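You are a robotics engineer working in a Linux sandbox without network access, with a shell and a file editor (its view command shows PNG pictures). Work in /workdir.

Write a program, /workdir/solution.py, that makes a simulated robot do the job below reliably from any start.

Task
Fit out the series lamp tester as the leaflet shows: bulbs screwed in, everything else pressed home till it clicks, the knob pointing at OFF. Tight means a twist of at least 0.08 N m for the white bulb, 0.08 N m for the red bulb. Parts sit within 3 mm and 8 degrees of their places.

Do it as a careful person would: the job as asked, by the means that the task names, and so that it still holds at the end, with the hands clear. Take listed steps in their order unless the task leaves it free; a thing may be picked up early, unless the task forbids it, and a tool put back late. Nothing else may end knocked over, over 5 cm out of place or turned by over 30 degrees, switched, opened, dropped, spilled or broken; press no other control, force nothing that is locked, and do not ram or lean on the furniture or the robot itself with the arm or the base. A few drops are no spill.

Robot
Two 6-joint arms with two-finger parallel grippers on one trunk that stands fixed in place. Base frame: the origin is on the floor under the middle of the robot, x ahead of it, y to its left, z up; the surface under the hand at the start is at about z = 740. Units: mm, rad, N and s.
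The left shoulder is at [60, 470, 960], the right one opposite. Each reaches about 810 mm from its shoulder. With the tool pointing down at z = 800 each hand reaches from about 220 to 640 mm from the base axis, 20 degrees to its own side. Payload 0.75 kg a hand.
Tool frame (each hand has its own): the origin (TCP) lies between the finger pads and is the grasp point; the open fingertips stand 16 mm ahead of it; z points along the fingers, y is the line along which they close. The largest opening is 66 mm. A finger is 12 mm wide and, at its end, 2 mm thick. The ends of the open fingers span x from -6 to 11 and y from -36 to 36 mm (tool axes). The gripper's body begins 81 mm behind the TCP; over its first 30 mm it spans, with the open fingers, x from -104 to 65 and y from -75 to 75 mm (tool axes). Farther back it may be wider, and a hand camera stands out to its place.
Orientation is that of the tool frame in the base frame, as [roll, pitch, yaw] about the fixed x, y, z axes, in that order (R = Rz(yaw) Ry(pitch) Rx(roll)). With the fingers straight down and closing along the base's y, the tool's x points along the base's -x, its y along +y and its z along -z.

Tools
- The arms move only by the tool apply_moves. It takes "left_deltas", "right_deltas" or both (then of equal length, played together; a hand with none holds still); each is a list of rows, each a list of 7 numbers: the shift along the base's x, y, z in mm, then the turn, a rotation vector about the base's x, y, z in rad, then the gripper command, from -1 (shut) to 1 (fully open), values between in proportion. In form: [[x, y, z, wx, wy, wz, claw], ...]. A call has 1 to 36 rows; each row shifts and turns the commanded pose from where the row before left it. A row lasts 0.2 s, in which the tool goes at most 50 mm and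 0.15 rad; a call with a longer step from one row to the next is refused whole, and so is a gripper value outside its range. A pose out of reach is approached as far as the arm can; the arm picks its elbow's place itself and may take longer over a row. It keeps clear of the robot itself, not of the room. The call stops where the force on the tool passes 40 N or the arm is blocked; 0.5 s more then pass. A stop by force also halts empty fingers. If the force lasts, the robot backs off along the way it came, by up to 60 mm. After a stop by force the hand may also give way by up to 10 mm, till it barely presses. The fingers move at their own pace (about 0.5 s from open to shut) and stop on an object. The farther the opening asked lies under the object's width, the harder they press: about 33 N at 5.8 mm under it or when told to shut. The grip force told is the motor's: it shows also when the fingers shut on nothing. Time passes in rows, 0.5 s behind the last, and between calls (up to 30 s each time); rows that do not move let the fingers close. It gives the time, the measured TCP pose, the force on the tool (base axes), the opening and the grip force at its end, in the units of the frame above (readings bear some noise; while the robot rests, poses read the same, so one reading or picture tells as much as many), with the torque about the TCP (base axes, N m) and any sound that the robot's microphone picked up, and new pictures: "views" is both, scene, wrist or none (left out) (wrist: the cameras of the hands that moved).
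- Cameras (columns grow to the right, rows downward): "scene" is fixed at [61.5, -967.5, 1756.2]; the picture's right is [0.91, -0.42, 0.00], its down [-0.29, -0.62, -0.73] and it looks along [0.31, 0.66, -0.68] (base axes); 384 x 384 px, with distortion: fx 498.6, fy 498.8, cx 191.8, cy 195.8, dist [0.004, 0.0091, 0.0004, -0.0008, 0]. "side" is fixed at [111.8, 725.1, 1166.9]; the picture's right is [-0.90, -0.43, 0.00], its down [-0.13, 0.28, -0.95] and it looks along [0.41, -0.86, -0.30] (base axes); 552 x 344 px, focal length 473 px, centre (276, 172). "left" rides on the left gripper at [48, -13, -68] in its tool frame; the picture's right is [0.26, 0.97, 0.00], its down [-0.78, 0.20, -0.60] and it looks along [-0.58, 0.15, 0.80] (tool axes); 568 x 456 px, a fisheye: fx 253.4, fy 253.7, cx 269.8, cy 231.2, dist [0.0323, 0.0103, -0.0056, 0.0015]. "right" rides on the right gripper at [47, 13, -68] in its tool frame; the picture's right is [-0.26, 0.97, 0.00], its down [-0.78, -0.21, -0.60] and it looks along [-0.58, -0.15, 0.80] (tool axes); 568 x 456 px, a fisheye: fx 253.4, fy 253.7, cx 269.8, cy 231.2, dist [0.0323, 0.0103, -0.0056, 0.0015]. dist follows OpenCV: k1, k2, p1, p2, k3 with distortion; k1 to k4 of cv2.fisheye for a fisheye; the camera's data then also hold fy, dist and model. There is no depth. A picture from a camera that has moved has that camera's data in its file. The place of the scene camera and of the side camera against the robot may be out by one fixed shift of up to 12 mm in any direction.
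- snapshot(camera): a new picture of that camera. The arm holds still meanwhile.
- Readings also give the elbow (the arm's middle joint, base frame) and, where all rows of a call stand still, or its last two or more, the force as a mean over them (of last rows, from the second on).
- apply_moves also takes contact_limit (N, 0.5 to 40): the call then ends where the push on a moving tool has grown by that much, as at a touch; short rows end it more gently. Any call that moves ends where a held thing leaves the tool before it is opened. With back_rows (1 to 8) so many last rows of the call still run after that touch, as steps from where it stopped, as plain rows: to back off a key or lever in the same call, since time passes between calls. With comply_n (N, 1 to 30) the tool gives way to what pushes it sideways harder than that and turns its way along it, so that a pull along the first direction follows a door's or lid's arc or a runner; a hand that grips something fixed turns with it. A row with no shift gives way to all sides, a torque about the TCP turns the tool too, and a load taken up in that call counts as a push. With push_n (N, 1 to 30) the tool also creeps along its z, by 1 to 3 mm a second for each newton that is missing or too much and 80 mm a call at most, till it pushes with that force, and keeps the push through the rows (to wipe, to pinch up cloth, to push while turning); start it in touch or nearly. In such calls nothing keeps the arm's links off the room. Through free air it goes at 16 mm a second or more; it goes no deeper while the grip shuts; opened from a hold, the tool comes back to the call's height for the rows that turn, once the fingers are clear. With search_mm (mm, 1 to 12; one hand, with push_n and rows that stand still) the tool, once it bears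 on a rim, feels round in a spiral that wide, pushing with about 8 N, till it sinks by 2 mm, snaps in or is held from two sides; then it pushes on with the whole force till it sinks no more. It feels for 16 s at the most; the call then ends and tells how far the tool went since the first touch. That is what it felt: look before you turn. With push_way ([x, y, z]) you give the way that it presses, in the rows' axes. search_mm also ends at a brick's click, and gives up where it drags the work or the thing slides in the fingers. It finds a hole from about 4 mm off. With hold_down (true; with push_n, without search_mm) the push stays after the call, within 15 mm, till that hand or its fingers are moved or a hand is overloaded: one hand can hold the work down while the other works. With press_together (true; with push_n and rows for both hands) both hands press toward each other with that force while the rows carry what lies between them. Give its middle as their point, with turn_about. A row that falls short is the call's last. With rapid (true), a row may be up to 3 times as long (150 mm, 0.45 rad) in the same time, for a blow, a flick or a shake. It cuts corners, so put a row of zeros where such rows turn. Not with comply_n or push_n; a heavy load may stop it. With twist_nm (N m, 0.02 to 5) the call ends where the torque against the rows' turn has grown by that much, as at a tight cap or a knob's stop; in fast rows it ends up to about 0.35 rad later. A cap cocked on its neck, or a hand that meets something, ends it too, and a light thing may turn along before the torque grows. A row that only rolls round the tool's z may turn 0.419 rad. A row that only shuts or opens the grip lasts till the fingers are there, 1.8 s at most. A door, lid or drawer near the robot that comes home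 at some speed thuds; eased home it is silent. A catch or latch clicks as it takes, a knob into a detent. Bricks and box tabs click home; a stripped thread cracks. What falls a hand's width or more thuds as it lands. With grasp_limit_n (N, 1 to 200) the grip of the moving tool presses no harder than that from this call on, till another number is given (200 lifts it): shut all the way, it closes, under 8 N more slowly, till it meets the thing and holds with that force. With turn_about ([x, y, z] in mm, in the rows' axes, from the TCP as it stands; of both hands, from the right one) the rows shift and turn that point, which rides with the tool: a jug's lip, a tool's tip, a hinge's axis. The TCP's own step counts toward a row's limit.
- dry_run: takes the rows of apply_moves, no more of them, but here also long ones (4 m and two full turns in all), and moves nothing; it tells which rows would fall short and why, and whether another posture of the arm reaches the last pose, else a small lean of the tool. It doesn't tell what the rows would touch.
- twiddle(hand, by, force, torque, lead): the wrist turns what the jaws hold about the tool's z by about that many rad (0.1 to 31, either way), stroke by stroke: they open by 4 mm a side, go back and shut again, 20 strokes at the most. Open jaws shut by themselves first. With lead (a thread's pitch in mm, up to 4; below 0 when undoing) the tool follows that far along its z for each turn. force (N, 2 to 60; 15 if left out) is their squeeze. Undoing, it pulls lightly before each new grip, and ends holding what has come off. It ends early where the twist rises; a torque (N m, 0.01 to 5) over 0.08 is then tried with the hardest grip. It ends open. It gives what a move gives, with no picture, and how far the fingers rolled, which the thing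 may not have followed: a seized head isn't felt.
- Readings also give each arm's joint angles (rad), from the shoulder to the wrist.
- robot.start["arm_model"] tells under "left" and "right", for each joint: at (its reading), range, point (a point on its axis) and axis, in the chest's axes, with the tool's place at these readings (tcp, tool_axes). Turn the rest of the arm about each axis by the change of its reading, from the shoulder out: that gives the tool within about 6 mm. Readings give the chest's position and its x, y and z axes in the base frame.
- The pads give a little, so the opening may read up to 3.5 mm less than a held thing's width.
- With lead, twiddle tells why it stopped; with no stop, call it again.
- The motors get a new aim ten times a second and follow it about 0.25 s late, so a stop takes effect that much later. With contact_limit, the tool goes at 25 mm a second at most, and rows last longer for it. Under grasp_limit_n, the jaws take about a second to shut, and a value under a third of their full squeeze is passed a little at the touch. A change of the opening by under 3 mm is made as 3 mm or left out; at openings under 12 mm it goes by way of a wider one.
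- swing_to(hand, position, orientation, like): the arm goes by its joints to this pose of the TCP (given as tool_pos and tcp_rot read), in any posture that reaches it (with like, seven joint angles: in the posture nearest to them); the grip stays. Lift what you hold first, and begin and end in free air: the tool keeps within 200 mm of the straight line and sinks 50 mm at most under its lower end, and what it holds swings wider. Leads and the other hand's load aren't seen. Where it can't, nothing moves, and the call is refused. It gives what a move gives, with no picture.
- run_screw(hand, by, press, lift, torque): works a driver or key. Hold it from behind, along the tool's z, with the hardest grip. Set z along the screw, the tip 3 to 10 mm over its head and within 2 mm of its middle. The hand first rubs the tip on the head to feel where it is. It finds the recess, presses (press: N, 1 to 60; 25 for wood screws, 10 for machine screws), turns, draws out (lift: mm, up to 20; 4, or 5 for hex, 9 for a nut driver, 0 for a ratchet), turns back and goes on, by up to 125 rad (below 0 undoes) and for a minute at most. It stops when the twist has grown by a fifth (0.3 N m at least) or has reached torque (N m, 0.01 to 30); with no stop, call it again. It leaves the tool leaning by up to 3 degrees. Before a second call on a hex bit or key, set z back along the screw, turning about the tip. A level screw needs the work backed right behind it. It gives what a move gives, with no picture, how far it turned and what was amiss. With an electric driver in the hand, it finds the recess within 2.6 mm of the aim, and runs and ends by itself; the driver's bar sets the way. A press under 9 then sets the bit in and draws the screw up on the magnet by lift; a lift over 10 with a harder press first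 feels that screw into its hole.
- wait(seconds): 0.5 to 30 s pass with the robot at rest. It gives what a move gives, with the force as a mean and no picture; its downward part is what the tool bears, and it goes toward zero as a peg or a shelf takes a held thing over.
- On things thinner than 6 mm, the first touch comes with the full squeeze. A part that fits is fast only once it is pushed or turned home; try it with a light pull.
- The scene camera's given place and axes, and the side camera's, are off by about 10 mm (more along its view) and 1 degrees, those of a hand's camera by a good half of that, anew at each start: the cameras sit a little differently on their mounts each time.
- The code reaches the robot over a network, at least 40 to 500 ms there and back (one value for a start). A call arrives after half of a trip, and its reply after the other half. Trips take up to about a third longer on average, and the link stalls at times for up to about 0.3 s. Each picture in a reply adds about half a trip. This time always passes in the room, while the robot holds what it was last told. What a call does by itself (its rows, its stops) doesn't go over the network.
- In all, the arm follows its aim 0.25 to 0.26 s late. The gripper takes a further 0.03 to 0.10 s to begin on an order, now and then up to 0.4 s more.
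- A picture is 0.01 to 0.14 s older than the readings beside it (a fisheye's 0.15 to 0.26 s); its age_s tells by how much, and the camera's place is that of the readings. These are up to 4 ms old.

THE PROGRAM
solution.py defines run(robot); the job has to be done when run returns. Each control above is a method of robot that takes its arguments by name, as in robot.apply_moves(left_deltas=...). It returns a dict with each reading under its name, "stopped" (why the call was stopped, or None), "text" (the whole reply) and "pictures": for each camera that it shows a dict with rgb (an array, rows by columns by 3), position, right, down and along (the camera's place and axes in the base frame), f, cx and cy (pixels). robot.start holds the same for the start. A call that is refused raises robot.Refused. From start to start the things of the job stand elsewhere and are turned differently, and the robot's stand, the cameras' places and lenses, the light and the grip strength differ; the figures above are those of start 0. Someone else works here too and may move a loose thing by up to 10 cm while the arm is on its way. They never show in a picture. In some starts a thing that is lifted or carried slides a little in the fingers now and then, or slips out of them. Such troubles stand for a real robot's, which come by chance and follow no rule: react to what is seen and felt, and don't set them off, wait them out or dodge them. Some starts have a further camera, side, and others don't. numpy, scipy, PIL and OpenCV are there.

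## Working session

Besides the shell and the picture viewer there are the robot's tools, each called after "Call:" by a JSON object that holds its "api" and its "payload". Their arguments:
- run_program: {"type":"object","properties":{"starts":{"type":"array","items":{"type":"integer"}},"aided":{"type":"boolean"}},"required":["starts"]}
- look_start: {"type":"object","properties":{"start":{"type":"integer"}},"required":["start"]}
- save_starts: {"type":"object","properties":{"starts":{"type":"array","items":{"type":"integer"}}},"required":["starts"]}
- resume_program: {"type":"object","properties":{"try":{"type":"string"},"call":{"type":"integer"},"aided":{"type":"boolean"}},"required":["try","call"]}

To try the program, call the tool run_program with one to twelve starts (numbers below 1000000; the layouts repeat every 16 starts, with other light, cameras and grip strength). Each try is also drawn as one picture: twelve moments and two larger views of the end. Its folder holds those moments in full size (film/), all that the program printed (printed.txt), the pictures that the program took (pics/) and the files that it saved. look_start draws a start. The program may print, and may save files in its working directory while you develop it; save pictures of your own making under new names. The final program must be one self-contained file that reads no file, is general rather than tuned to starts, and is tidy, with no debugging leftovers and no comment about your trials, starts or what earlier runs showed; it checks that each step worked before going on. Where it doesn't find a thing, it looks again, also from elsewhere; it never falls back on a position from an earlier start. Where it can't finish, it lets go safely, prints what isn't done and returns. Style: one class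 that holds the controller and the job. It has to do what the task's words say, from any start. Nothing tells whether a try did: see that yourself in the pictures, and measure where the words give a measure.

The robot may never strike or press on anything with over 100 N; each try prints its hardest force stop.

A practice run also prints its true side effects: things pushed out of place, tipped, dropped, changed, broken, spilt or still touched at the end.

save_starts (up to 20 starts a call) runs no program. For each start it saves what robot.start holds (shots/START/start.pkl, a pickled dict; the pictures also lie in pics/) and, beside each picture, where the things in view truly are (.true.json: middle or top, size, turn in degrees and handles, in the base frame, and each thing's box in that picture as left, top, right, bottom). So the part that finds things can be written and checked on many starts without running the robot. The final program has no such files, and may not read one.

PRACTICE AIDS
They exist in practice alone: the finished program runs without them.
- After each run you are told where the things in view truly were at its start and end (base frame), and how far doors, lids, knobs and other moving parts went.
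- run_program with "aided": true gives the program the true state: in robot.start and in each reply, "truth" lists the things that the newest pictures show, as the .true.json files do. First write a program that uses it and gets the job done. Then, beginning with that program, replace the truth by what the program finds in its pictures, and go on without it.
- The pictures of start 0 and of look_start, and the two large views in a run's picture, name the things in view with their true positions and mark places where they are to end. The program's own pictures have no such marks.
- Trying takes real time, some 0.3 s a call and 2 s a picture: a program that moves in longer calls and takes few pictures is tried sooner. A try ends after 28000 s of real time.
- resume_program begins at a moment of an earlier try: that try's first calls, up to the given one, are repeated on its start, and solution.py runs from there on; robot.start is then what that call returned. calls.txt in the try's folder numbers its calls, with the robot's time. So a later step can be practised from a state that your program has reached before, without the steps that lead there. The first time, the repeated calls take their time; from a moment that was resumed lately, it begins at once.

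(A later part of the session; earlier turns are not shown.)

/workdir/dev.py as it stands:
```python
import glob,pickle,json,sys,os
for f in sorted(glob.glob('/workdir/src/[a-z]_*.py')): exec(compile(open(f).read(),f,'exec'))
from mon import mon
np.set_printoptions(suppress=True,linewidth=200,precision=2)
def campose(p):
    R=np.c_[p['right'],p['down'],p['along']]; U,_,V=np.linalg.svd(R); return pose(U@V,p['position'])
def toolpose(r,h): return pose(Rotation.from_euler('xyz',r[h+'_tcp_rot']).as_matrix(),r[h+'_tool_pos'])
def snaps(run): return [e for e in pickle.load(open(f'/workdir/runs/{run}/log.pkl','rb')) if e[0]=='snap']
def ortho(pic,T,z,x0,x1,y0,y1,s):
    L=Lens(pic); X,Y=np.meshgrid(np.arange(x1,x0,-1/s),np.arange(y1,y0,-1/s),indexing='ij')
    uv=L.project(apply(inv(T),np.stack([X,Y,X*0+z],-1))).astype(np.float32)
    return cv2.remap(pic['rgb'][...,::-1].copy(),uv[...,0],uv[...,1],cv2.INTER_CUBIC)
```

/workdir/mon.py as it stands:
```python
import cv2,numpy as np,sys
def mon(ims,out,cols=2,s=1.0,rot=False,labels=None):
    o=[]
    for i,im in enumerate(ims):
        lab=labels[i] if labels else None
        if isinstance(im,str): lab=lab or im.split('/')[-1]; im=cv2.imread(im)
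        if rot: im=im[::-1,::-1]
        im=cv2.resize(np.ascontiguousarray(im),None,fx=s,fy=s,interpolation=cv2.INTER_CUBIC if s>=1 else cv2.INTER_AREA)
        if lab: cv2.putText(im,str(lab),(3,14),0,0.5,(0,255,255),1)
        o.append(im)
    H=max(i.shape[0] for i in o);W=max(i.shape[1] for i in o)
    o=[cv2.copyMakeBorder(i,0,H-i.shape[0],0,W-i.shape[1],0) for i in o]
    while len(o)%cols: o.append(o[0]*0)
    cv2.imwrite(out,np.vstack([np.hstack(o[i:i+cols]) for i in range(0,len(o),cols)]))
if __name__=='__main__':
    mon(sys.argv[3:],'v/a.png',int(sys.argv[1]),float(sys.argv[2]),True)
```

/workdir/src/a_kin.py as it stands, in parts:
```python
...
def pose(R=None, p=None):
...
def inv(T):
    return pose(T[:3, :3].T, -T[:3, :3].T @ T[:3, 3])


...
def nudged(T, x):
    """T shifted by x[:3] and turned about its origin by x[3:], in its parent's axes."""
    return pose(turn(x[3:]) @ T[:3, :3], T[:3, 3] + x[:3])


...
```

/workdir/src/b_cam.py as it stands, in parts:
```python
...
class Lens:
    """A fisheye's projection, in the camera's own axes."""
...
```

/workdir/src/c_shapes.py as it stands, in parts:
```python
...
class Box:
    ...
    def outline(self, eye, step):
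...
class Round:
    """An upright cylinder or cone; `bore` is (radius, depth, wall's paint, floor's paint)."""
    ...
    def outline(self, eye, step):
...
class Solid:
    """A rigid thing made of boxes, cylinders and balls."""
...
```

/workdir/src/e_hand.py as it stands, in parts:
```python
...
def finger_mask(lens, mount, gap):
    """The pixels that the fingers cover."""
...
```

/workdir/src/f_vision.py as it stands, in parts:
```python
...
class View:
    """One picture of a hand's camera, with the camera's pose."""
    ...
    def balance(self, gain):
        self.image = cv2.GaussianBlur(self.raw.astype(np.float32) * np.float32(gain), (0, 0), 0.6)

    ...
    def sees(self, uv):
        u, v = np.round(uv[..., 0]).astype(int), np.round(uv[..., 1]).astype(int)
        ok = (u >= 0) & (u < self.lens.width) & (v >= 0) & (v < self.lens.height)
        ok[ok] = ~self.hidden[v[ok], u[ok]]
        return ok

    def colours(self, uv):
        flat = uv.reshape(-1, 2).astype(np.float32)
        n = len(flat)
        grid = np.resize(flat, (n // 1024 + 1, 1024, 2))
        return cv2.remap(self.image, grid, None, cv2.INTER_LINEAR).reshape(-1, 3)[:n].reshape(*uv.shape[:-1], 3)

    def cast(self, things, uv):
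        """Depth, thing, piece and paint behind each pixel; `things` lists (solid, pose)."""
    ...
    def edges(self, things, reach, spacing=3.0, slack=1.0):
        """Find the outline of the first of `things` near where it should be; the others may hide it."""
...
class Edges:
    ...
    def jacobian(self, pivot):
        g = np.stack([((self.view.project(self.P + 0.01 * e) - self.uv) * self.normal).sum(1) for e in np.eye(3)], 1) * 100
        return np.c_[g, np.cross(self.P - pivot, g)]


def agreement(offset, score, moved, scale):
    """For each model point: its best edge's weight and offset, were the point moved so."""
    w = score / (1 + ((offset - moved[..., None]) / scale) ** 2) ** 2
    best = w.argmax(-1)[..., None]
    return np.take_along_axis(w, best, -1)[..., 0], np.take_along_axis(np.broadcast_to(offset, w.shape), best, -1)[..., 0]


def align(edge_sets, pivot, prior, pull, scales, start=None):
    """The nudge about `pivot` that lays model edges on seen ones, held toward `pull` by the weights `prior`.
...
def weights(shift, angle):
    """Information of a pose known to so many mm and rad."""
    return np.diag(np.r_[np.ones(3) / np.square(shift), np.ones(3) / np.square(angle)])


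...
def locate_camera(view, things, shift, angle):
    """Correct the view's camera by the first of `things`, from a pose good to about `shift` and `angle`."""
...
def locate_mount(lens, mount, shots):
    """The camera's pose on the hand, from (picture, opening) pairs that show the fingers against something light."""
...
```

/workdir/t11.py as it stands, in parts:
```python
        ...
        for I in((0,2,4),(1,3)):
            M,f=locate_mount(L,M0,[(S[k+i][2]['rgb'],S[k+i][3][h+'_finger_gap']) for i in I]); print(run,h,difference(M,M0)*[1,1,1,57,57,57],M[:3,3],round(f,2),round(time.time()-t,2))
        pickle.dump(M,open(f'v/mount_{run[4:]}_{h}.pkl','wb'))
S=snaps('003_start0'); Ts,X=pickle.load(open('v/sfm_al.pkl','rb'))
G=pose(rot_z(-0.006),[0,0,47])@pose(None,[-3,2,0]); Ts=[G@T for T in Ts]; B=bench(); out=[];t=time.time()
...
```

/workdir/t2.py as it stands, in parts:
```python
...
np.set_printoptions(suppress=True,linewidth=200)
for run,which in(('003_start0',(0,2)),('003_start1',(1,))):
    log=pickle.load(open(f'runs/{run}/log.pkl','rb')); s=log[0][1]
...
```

```bash
cd /workdir; cat > fitbench.py <<'E'
from dev import *
from scipy.spatial import cKDTree
V={}
def build(V):
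    def p(n,v): return V.setdefault(n,float(v))
    z=PLATE; bt=p('bt',9)
    pieces=[Box(p('bx',0),p('by',0),p('b0',0),bt,p('bw',250),p('bl',720),BOARD),Box(p('cx',0),p('cy',0),bt,p('ct',z-1),p('cw',210),p('cl',330),CASE),Box(0,0,V['ct'],z,p('pw',200),320,CREAM)]
    for n,y,ring in(('r',40,RED),('w',115,GREY)):
        x,y=p('lx'+n,52),p('ly'+n,y)
        pieces+=[Round(x,y,z,z+.1,p('lring',33),ring),Round(x,y,z,z+p('lfh',6),p('lfr',28),CHINA,p('lfr2',27.5)),Round(x,y,z+V['lfh'],z+p('lh',29),p('lr',21),CHINA,p('lr2',19),bore=(p('lb',13.5),20,SHELL,SHELL))]
    for n,y,r,paint in(('g',20,17.5,GREEN),('b',75,15,BLUE),('y',125,12.5,YELLOW)):
        x,y=p('cx'+n,-45),p('cy'+n,y)
        pieces+=[Round(x,y,z,z+.1,r+p('cdisc',7.5),paint),Round(x,y,z,z+p('ch',14),r+p('cr',3.5),BLACK,bore=(r+p('cb',.7),p('cd',13.8),BLACK,paint))]
    for n,x in enumerate((-10,-45,-80)):
        x,y=p('jx%d'%n,x),p('jy',-45)
        for s in(-1,1): pieces+=[Round(x,y+s*p('js',9.5),z,z+p('jh',14),p('jr',6.5),RED),Box(x,y+s*V['js'],z+V['jh'],z+V['jh']+.05,p('jw',4.6),V['jw'],SLOT)]
    for n,y in enumerate((-45,-112)):
        x,y=p('fx',50),p('fy%d'%n,y); pieces+=[Box(x,y,z,z+p('fh',14),p('fl',64),p('fw',30),CHINA)]
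        pieces+=[Box(x+s*p('fs',16),y,z+V['fh'],z+V['fh']+.05,p('fsl',10),p('fsw',3),SLOT) for s in(-1,1)]
    N=p('nx',5),p('ny',-3); K=p('kx',-55),p('ky',-117.5)
    pieces+=[Round(*N,z,z+p('nh',2),p('nr',10.5),GREY),Round(*N,z+V['nh'],z+p('nh2',12),p('nr2',4),STEEL),Round(*K,z,z+p('kh',3),p('kr',8),BRASS),Round(*K,z+V['kh'],z+p('kh2',16),p('kr2',3),STEEL)]
    z=bt
    pieces+=[Round(p('ringx',75),p('ringy%d'%y,y),z,z+p('ringh',18),p('ringr',20),WOOD,bore=(p('ringb',14.5),17.9,WOOD,WOOD)) for y in(225,305)]
    pieces+=[Round(p('ox%d'%y,x),p('oy%d'%y,y),z,z+p('oh',5),r+p('or',4.5),WOOD,bore=(r+p('ob',1.5),V['oh']-.1,WOOD,BOARD)) for x,y,r in((-75,215,12.5),(-20,265,15),(-75,315,17.5))]
    for x in(-10,-55,-100):
        pieces+=[Box(p('hx%d'%-x,x),p('hy',-225),z,z+p('hh',14),p('hw',18),p('hl',40),WOOD)]+[Box(V['hx%d'%-x],V['hy']+s*p('hs',9.5),z+V['hh'],z+V['hh']+.05,p('hq',6),V['hq'],SLOT) for s in(-1,1)]
    for y in(-225,-300):
        pieces+=[Box(p('gx',75),p('gy%d'%-y,y),z,z+p('gh',14),p('gl',62),p('gw',26),WOOD)]+[Box(V['gx']+s*p('gs',16),V['gy%d'%-y],z+V['gh'],z+V['gh']+.05,p('gsl',11),p('gsw',5),SLOT) for s in(-1,1)]
    pieces+=[Round(p('px%d'%-x,x),p('py',-305),z,z+p('ph',7),p('pr',2.3),STEEL) for x in(-25,-90)]
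    return Solid(pieces)
B=build(V); V0=dict(V); names=list(V); views=[]
for run,c in(('003_start0',[560,-65,740]),('003_start1',[510,85,740])):
    S=snaps(run); L=Lens(S[0][2])
    for h in('right','left'):
        SS=[s for s in S if s[1]==h]; M0=inv(toolpose(SS[0][3],h))@campose(SS[0][2])
        M,f=locate_mount(L,M0,[(s[2]['rgb'],s[3][h+'_finger_gap']) for s in SS[:12]]); print(M[:3,3],f)
        for s in SS:
            v=View(s[2]['rgb'],L,pose(None,-np.array(c))@campose(s[2]),finger_mask(L,M,s[3][h+'_finger_gap']),1); v.s=s; v.M=M; v.run=run
            H,f=locate_camera(v,[(B,np.eye(4))],8,.04)
            uv=L.pixels[::6,::6].reshape(-1,2); m=(v.cast([(B,np.eye(4))],uv)[3]==CREAM)&v.sees(uv)
            if f>.2 and m.sum()>50: g=np.array([215,202,167])/np.median(v.colours(uv[m]),0); v.balance(g/g[1]); views.append(v)
print(len(views))
def sig(p): return np.r_[p.centre,np.ravel(p.half),getattr(p,'radii',[]),(getattr(p,'bore',None) or [0,0])[:2]]
for it,(reach,scale) in enumerate(((8,3),(6,2),(4,1.2),(3,.8),(3,.6),(3,.6))):
    B=build(V); P1=[build({**V,n:V[n]+1e-3}) for n in names]; chg=[[k for k,(a,b) in enumerate(zip(B.pieces,q.pieces)) if abs(sig(a)-sig(b)).max()>1e-9] for q in P1]
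    A=np.eye(len(names))/4**2; g=A@np.array([V0[n]-V[n] for n in names]); fs=[]
    for v in views:
        for rep in range(2):
            e=v.edges([(B,np.eye(4))],reach,4); x,H,f=align([e],v.eye,weights(5,.02),np.zeros(6),[scale*1.5,scale,scale,scale])
            if rep==0: v.camera=nudged(v.camera,-x)
        fs.append(f); J=e.jacobian(v.eye); w,t=agreement(e.offset,e.score,J@x,scale)
        P,_,own=B.outline(v.eye,4/L.f[0]); idx=cKDTree(P).query(e.P)[1]; K=np.zeros((len(idx),len(names)))
        for j,q in enumerate(P1):
            dP=np.zeros_like(P)
            for k in chg[j]:
                pc=B.pieces[k]; a=q.pieces[k].outline(v.eye,4/L.f[0]*max(np.linalg.norm(pc.centre-v.eye),.6*pc.reach))[0]
                if a and sum(map(len,a))==(own==k).sum(): dP[own==k]=(np.concatenate(a)-P[own==k])*1e3
            K[:,j]=(dP[idx]*J[:,:3]).sum(1)
        Hjj=J.T@(J*w[:,None])+weights(5,.02); Hjk=J.T@(K*w[:,None]); Sx=np.linalg.solve(Hjj,Hjk)
        A+=K.T@(K*w[:,None])-Hjk.T@Sx; g+=K.T@(w*t)-Sx.T@(J.T@(w*t))
    d=np.linalg.solve(A,g)
    for n,dd in zip(names,d): V[n]+=dd
    print(it,np.mean(fs).round(3),abs(d).max().round(2),flush=True)
print(' '.join('%s=%.1f'%kv for kv in V.items()))
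B=build(V); out=[]
for v in views:
    H,f=locate_camera(v,[(B,np.eye(4))],2,.003); out.append((v.run,v.s[1],v.s[3],v.camera,H,v.M,f))
pickle.dump(out,open('v/located.pkl','wb'))
E
time python3 fitbench.py
```

```text
[ 47.23  15.21 -67.77] 0.5902135803501166
[ 54.74 -12.12 -74.09] 0.4893373383826845
[ 49.    18.11 -61.94] 0.5825924445734973
[ 54.99 -11.87 -76.49] 0.5646219137201126
118
0 0.295 3.51
1 0.389 1.8
2 0.4 1.17
3 0.402 0.33
4 0.402 0.18
5 0.402 0.12
bt=7.4 bx=-0.8 by=0.1 b0=4.4 bw=247.5 bl=716.2 cx=0.0 cy=0.0 ct=46.6 cw=209.8 cl=330.4 pw=200.1 lxr=51.9 lyr=39.8 lring=33.5 lfh=2.5 lfr=28.4 lfr2=29.1 lh=25.0 lr=20.9 lr2=20.7 lb=12.9 lxw=51.9 lyw=114.7 cxg=-45.0 cyg=19.8 cdisc=7.5 ch=13.0 cr=2.9 cb=0.6 cd=12.5 cxb=-45.0 cyb=74.8 cxy=-45.1 cyy=124.7 jx0=-11.9 jy=-45.0 js=9.5 jh=14.9 jr=6.2 jw=4.3 jx1=-46.9 jx2=-81.9 fx=50.0 fy0=-45.1 fh=15.6 fl=65.7 fw=31.7 fs=18.0 fsl=11.1 fsw=3.1 fy1=-115.1 nx=4.0 ny=-3.1 kx=-54.9 ky=-117.9 nh=2.4 nr=10.4 nh2=9.5 nr2=4.3 kh=2.1 kr=8.0 kh2=14.4 kr2=2.9 ringx=75.0 ringy225=224.7 ringh=15.4 ringr=21.2 ringb=15.2 ringy305=304.7 ox215=-74.7 oy215=214.5 oh=3.5 or=5.5 ob=-0.2 ox265=-19.6 oy265=264.5 ox315=-74.6 oy315=314.5 hx10=-10.0 hy=-224.8 hh=14.9 hw=18.0 hl=37.9 hs=9.5 hq=5.8 hx55=-54.9 hx100=-99.9 gx=69.8 gy225=-224.8 gh=13.0 gl=60.0 gw=25.9 gs=17.9 gsl=12.8 gsw=5.8 gy300=-299.5 px25=-25.4 py=-304.9 ph=8.0 pr=1.6 px90=-90.7
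real	1m42.544s
user	3m18.472s
sys	0m1.130s
```

```bash
cd /workdir && ls -la . src runs 2>/dev/null | head -100
```

```text
.:
total 128
drwxr-xr-x  8 agent agent 4096 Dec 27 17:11 .
drwxr-xr-x 22 root  root  4096 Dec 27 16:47 ..
-rw-r--r--  1 agent agent  822 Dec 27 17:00 dev.py
-rw-r--r--  1 agent agent 1747 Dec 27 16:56 exp2.py
-rw-r--r--  1 agent agent  822 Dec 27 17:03 exp3.py
-rw-r--r--  1 agent agent 2332 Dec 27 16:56 explore_lib.py
-rw-r--r--  1 agent agent 5138 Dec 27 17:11 fitbench.py
-rw-r--r--  1 agent agent 3509 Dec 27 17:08 fitfinger.py
-rw-r--r--  1 agent agent  845 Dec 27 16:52 mon.py
drwxr-xr-x  2 agent agent 4096 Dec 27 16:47 pics
drwxr-xr-x  8 agent agent 4096 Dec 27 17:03 runs
-rw-r--r--  1 agent agent 3128 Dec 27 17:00 sfm.py
drwxr-xr-x 18 agent agent 4096 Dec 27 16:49 shots
-rw-r--r--  1 agent agent 7634 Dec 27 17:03 solution.py
drwxr-xr-x  2 agent agent 4096 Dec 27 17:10 src
drwxr-xr-x  3 agent agent 4096 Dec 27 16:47 start0
-rw-r--r--  1 agent agent  585 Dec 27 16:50 survey.py
-rw-r--r--  1 agent agent  567 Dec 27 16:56 t1.py
-rw-r--r--  1 agent agent 1250 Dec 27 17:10 t10.py
-rw-r--r--  1 agent agent 1100 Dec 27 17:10 t11.py
-rw-r--r--  1 agent agent  848 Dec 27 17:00 t2.py
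-rw-r--r--  1 agent agent  137 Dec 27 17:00 t3.py
-rw-r--r--  1 agent agent 1550 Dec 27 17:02 t4.py
-rw-r--r--  1 agent agent  865 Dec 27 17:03 t5.py
-rw-r--r--  1 agent agent  335 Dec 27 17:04 t6.py
-rw-r--r--  1 agent agent 2643 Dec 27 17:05 t7.py
-rw-r--r--  1 agent agent 2130 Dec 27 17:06 t8.py
-rw-r--r--  1 agent agent  842 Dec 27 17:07 t9.py
drwxr-xr-x  2 agent agent 4096 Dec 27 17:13 v

runs:
total 32
drwxr-xr-x 8 agent agent 4096 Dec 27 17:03 .
drwxr-xr-x 8 agent agent 4096 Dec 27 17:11 ..
drwxr-xr-x 4 agent agent 4096 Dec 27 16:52 002_start0
drwxr-xr-x 4 agent agent 4096 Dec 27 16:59 003_start0
drwxr-xr-x 4 agent agent 4096 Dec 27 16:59 003_start1
drwxr-xr-x 4 agent agent 4096 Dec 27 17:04 004_start0
drwxr-xr-x 4 agent agent 4096 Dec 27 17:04 004_start3
drwxr-xr-x 4 agent agent 4096 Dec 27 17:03 004_start6

src:
total 52
drwxr-xr-x 2 agent agent 4096 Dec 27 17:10 .
drwxr-xr-x 8 agent agent 4096 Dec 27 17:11 ..
-rw-r--r-- 1 agent agent 4480 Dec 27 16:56 a_kin.py
-rw-r--r-- 1 agent agent 1387 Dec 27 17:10 b_cam.py
-rw-r--r-- 1 agent agent 8671 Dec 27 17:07 c_shapes.py
-rw-r--r-- 1 agent agent 3504 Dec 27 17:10 d_world.py
-rw-r--r-- 1 agent agent 2105 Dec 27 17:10 e_hand.py
-rw-r--r-- 1 agent agent 9288 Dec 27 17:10 f_vision.py
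```

```bash
cd /workdir && cat src/a_kin.py src/b_cam.py src/c_shapes.py
```

```text
import time

import cv2
import numpy as np
from scipy import ndimage
from scipy.spatial.transform import Rotation

# ---------------------------------------------------------------- geometry

EX, EY, EZ = np.eye(3)


def unit(v):
    v = np.asarray(v, float)
    return v / np.maximum(np.linalg.norm(v, axis=-1, keepdims=True), 1e-12)


def turn(w):
    """Rotation matrix of a rotation vector."""
    return cv2.Rodrigues(np.asarray(w, float))[0]


def rotvec(R):
    return Rotation.from_matrix(R[:3, :3]).as_rotvec()


def pose(R=None, p=None):
    T = np.eye(4)
    if R is not None:
        T[:3, :3] = R
    if p is not None:
        T[:3, 3] = p
    return T


def inv(T):
    return pose(T[:3, :3].T, -T[:3, :3].T @ T[:3, 3])


def apply(T, pts):
    return np.asarray(pts, float) @ T[:3, :3].T + T[:3, 3]


def shifted(T, d):
    return pose(T[:3, :3], T[:3, 3] + d)


def nudged(T, x):
    """T shifted by x[:3] and turned about its origin by x[3:], in its parent's axes."""
    return pose(turn(x[3:]) @ T[:3, :3], T[:3, 3] + x[:3])


def difference(A, B):
    """The nudge that takes B to A."""
    return np.r_[A[:3, 3] - B[:3, 3], rotvec(A[:3, :3] @ B[:3, :3].T)]


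def turned_about(T, point, w):
    R = turn(w)
    return pose(R @ T[:3, :3], point + R @ (T[:3, 3] - point))


def frame(z, x_hint):
    """Axes with the given z, and x as near to the hint as possible."""
    z = unit(z)
    x = np.asarray(x_hint, float) - z * np.dot(x_hint, z)
    if np.linalg.norm(x) < 1e-6:
        x = np.cross(z, EY if abs(z[1]) < 0.9 else EX)
    x = unit(x)
    return np.c_[x, np.cross(z, x), z]


def angle_between(a, b):
    return float(np.arccos(np.clip(np.dot(unit(a), unit(b)), -1, 1)))


def rot_y(a):
    c, s = np.cos(a), np.sin(a)
    return np.array([[c, 0, s], [0, 1, 0], [-s, 0, c]])


def rot_z(a):
    c, s = np.cos(a), np.sin(a)
    return np.array([[c, -s, 0], [s, c, 0], [0, 0, 1]])


def wrap(a):
    return (a + np.pi) % (2 * np.pi) - np.pi


class Chain:
    """Kinematics of one arm: waist, shoulder, elbow and a three-axis wrist."""

    JOINTS = [0, 1, 3, 4, 5, 6]
    UPPER, BEND, FORE, HAND = np.hypot(300.0, 60.0), np.arctan2(60.0, 300.0), 300.0, 199.75

    def __init__(self, model, chest):
        self.shoulder = np.array(model["point"][1]) + chest
        self.sign = np.sign(model["axis"][0][2])
        self.low, self.high = np.array(model["range"])[self.JOINTS].T

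    def links(self, q):
        """Elbow, wrist, tool pose and the six joint axes."""
        s = self.sign
        R1 = rot_z(s * q[0])
        a = q[1] + self.BEND
        elbow = self.shoulder + self.UPPER * (R1 @ [np.sin(a), 0, np.cos(a)])
        R3 = R1 @ rot_y(q[1] + q[2])
        wrist = elbow + self.FORE * R3[:, 2]
        R4 = R3 @ rot_z(s * q[3])
        R = R4 @ rot_y(q[4]) @ rot_z(s * q[5])
        axes = np.array([s * EZ, R1[:, 1], R1[:, 1], s * R3[:, 2], R4[:, 1], s * R[:, 2]])
        return elbow, wrist, pose(R, wrist + self.HAND * R[:, 2]), axes

    def forward(self, q):
        return self.links(q)[2]

    def jacobian(self, q):
        elbow, wrist, T, axes = self.links(q)
        pivots = np.array([self.shoulder, self.shoulder, elbow, wrist, wrist, wrist])
        return np.r_[np.cross(axes, T[:3, 3] - pivots).T, axes.T]

    def solutions(self, T):
        """Both wrist postures that give the pose, joint limits aside."""
        s = self.sign
        w = T[:3, 3] - self.HAND * T[:3, 2] - self.shoulder
        r, d2 = np.hypot(w[0], w[1]), w @ w
        c = (d2 - self.UPPER ** 2 - self.FORE ** 2) / (2 * self.UPPER * self.FORE)
        if abs(c) >= 1:
            return []
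        bend = np.arccos(c)
        upper = np.arctan2(r, w[2]) - np.arctan2(self.FORE * np.sin(bend), self.UPPER + self.FORE * c)
        az = np.arctan2(w[1], w[0])
        M = (rot_z(az) @ rot_y(upper + bend)).T @ T[:3, :3]
        a, b, g = np.arctan2(M[1, 2], M[0, 2]), np.arccos(np.clip(M[2, 2], -1, 1)), np.arctan2(M[2, 1], -M[2, 0])
        arm = [s * az, upper - self.BEND, bend + self.BEND]
        return [np.array(arm + [s * a, b, s * g]), np.array(arm + [s * wrap(a + np.pi), -b, s * wrap(g + np.pi)])]

    def nearest(self, T, like):
        """The posture for the pose that continues from `like`, or None."""
        found = [like + wrap(q - like) for q in self.solutions(T)]
        return min(found, key=lambda q: np.abs(q - like).sum(), default=None)

    def margin(self, q):
        return min((q - self.low).min(), (self.high - q).min())


# ---------------------------------------------------------------- pictures

class Lens:
    """A fisheye's projection, in the camera's own axes."""

    def __init__(self, picture):
        self.f = np.array([picture["f"], picture.get("fy", picture["f"])])
        self.c = np.array([picture["cx"], picture["cy"]])
        self.k = np.array(picture["dist"])
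        self.height, self.width = picture["rgb"].shape[:2]
        self.angles = np.linspace(0, 1.6, 400)
        self.radii = self.radius(self.angles)
        v, u = np.mgrid[:self.height, :self.width]
        self.pixels = np.stack([u, v], -1).astype(float)
        self.rim = np.hypot(u - self.c[0], v - self.c[1]) > 1.15 * self.f[0]
        self.rim[[0, -1]] = self.rim[:, [0, -1]] = True

    def radius(self, a):
        a2, k = a * a, self.k
        return a * (1 + a2 * (k[0] + a2 * (k[1] + a2 * (k[2] + a2 * k[3]))))

    def project(self, P):
        r = np.maximum(np.hypot(P[..., 0], P[..., 1]), 1e-9)
        a = np.minimum(np.arctan2(r, P[..., 2]), 1.6)
        return P[..., :2] * (self.radius(a) / r)[..., None] * self.f + self.c

    def rays(self, uv):
        m = (np.asarray(uv, float) - self.c) / self.f
        r = np.maximum(np.hypot(m[..., 0], m[..., 1]), 1e-9)
        a = np.interp(r, self.radii, self.angles)
        return np.concatenate([m * (np.sin(a) / r)[..., None], np.cos(a)[..., None]], -1)


# ---------------------------------------------------------------- shapes

def spaced(length, step):
    n = max(1, int(length / step + 0.5))
    return (np.arange(n) + 0.5) / n


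class Box:
    """An upright block; `bevel` rounds its edges."""

    def __init__(self, x, y, z0, z1, size_x, size_y, paint, bevel=0.0):
        self.centre = np.array([x, y, (z0 + z1) / 2])
        self.half = np.array([size_x, size_y, z1 - z0]) / 2
        self.paint, self.bevel, self.reach = paint, bevel, np.linalg.norm(self.half)

    def hit(self, eye, rays):
        d = np.where(np.abs(rays) < 1e-9, 1e-9, rays)
        mid, span = (self.centre - eye) / d, self.half / np.abs(d)
        near, far = (mid - span).max(1), (mid + span).min(1)
        ok = (near <= far) & (near > 0)
        if self.bevel:
            p = eye + rays * np.where(ok, (near + far) / 2, 0)[:, None]
            ok &= self.distance(p) < 0.1
        return np.where(ok, near, np.inf), np.full(len(rays), self.paint)

    def outline(self, eye, step):
        points, ways = [], []
        core = self.half - self.bevel
        e = eye - self.centre
        for a in range(3):
            if core[a] < 0.3:
                continue
            b, c = (a + 1) % 3, (a + 2) % 3
            for sb, sc in ((1, 1), (1, -1), (-1, 1), (-1, -1)):
                if (sb * e[b] > self.half[b]) == (sc * e[c] > self.half[c]):
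                    continue
                t = spaced(2 * core[a], step)
                p = np.zeros((len(t), 3))
                p[:, a], p[:, b], p[:, c] = (2 * t - 1) * core[a], sb * core[b], sc * core[c]
                out = unit(np.cross(np.eye(3)[a], p[0] - e))
                out *= np.sign(out[b] * sb + out[c] * sc)
                points.append(self.centre + p + self.bevel * out)
                ways.append(np.tile(np.eye(3)[a], (len(t), 1)))
        return points, ways

    def distance(self, P):
        d = np.abs(P - self.centre) - (self.half - self.bevel)
        return np.linalg.norm(np.maximum(d, 0), axis=-1) + np.minimum(d.max(-1), 0) - self.bevel

    def skin(self, step):
        grid = [np.linspace(-h, h, int(2 * h / step) + 2) for h in self.half - 0.3 * self.bevel]
        p = np.stack(np.meshgrid(*grid), -1).reshape(-1, 3)
        return self.centre + p[(np.abs(p) > self.half - 0.3 * self.bevel - 1e-6).any(1)]


class Round:
    """An upright cylinder or cone; `bore` is (radius, depth, wall's paint, floor's paint)."""

    def __init__(self, x, y, z0, z1, radius, paint, top_radius=None, bore=None):
        self.centre = np.array([x, y, (z0 + z1) / 2])
        self.half, self.paint, self.bore = (z1 - z0) / 2, paint, bore
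        self.radii = (radius, radius if top_radius is None else top_radius)
        self.mean, self.slope = np.mean(self.radii), (self.radii[1] - radius) / (z1 - z0)
        self.reach = np.hypot(max(self.radii), self.half)

    def hit(self, eye, rays):
        e, (dx, dy, dz) = eye - self.centre, rays.T
        dz = np.where(np.abs(dz) < 1e-9, 1e-9, dz)
        r = self.mean + self.slope * e[2]
        a = dx * dx + dy * dy - (self.slope * dz) ** 2
        a = np.where(np.abs(a) < 1e-12, 1e-12, a)
        b = e[0] * dx + e[1] * dy - r * self.slope * dz
        disc = b * b - a * (e[0] ** 2 + e[1] ** 2 - r * r)
        side = (-b - np.sqrt(np.maximum(disc, 0))) / a
        t = np.where((disc > 0) & (side > 0) & (np.abs(e[2] + side * dz) <= self.half), side, np.inf)
        up = int(e[2] > 0)
        cap = ((2 * up - 1) * self.half - e[2]) / dz
        off = np.hypot(e[0] + cap * dx, e[1] + cap * dy)
        on_cap = (off <= self.radii[up]) & (cap > 0) & (abs(e[2]) > self.half)
        t = np.where(on_cap, cap, t)
        paint = np.full(len(rays), self.paint)
        if self.bore and up:
            radius, depth, wall, floor = self.bore
            down = (self.half - depth - e[2]) / dz
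            on_floor = np.hypot(e[0] + down * dx, e[1] + down * dy) < radius
            paint = np.where(on_cap & (off < radius), np.where(on_floor, floor, wall), paint)
        return t, paint

    def outline(self, eye, step):
        e = eye - self.centre
        rings = [(self.radii[1], self.half)] + ([(self.radii[0], -self.half)] if self.half > 0.3 else [])
        if self.bore:
            rings += [(self.bore[0], self.half), (self.bore[0], self.half - self.bore[1])]
        points, ways = [], []
        for r, z in rings:
            a = 2 * np.pi * spaced(2 * np.pi * r, step)
            points.append(self.centre + np.c_[r * np.cos(a), r * np.sin(a), np.full(len(a), z)])
            ways.append(np.c_[-np.sin(a), np.cos(a), 0 * a])
        c = (self.mean + self.slope * e[2]) / max(np.hypot(e[0], e[1]), 1e-6)
        if abs(c) < 1 and self.half > 0.9:
            z = (2 * spaced(2 * self.half, step) - 1) * self.half
            for a in np.arctan2(e[1], e[0]) + np.array([-1, 1]) * np.arccos(c):
                out = np.array([np.cos(a), np.sin(a), 0])
                points.append(self.centre + np.outer(self.mean + self.slope * z, out) + np.outer(z, EZ))
                ways.append(np.tile(unit(EZ + self.slope * out), (len(z), 1)))
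        return points, ways

    def distance(self, P):
        p = P - self.centre
        z = np.clip(p[..., 2], -self.half, self.half)
        dr, dz = np.hypot(p[..., 0], p[..., 1]) - self.mean - self.slope * z, np.abs(p[..., 2]) - self.half
        return np.hypot(np.maximum(dr, 0), np.maximum(dz, 0)) + np.minimum(np.maximum(dr, dz), 0)

    def skin(self, step):
        rings = [(self.mean + self.slope * z, z) for z in np.linspace(-self.half, self.half, int(2 * self.half / step) + 2)]
        for r, z in zip(self.radii, (-self.half, self.half)):
            rings += [(inner, z) for inner in np.arange(r - step, 0, -step)]
        return self.centre + np.concatenate([circle(r, z, step) for r, z in rings])


class Ball:
    def __init__(self, z, radius, paint):
        self.centre, self.reach, self.paint = np.array([0, 0, z], float), radius, paint

    def hit(self, eye, rays):
        e = self.centre - eye
        b = rays @ e
        disc = b * b - e @ e + self.reach ** 2
        return np.where((disc > 0) & (b > 0), b - np.sqrt(np.abs(disc)), np.inf), np.full(len(rays), self.paint)

    def outline(self, eye, step):
        e = eye - self.centre
        c = min(self.reach / np.linalg.norm(e), 0.99)
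        ring, R = circle(self.reach * np.sqrt(1 - c * c), self.reach * c, step), frame(e, EX)
        return [self.centre + ring @ R.T], [unit(np.cross(EZ, ring)) @ R.T]

    def distance(self, P):
        return np.linalg.norm(P - self.centre, axis=-1) - self.reach

    def skin(self, step):
        a = np.pi * spaced(np.pi * self.reach, step)
        return self.centre + np.concatenate([circle(self.reach * np.sin(b), self.reach * np.cos(b), step) for b in a])


def circle(radius, z, step):
    a = 2 * np.pi * spaced(2 * np.pi * radius, min(step, radius))
    return np.c_[radius * np.cos(a), radius * np.sin(a), np.full(len(a), z)]


class Solid:
    """A rigid thing made of boxes, cylinders and balls."""

    def __init__(self, pieces):
        self.pieces = pieces
        self.centres = np.array([p.centre for p in pieces])
        self.reaches = np.array([p.reach for p in pieces])

    def cast(self, eye, rays):
        """For each ray: the distance to the thing, the piece that it meets and the paint there."""
        e = self.centres - eye
        along = e @ rays.T
        d2, r2 = (e * e).sum(1)[:, None], self.reaches[:, None] ** 2
        close = (d2 - along ** 2 < r2) & ((along > 0) | (d2 < r2))
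        depth, piece, paint = np.full(len(rays), np.inf), np.full(len(rays), -1), np.full(len(rays), -1)
        for k in np.flatnonzero(close.any(1)):
            i = np.flatnonzero(close[k])
            t, p = self.pieces[k].hit(eye, rays[i])
            first = t < depth[i]
            i = i[first]
            depth[i], piece[i], paint[i] = t[first], k, p[first]
        return depth, piece, paint

    def outline(self, eye, spacing):
        """Points that may lie on an edge in a picture from `eye`, their tangents and their pieces."""
        points, ways, owners = [], [], []
        for k, piece in enumerate(self.pieces):
            p, w = piece.outline(eye, spacing * max(np.linalg.norm(piece.centre - eye), 0.6 * piece.reach))
            points += p
            ways += w
            owners += [np.full(len(q), k) for q in p]
        return np.concatenate(points), np.concatenate(ways), np.concatenate(owners)

    def distance(self, P):
        return np.min([p.distance(P) for p in self.pieces], 0)

    def skin(self, step):
        return np.concatenate([p.skin(step) for p in self.pieces])
```

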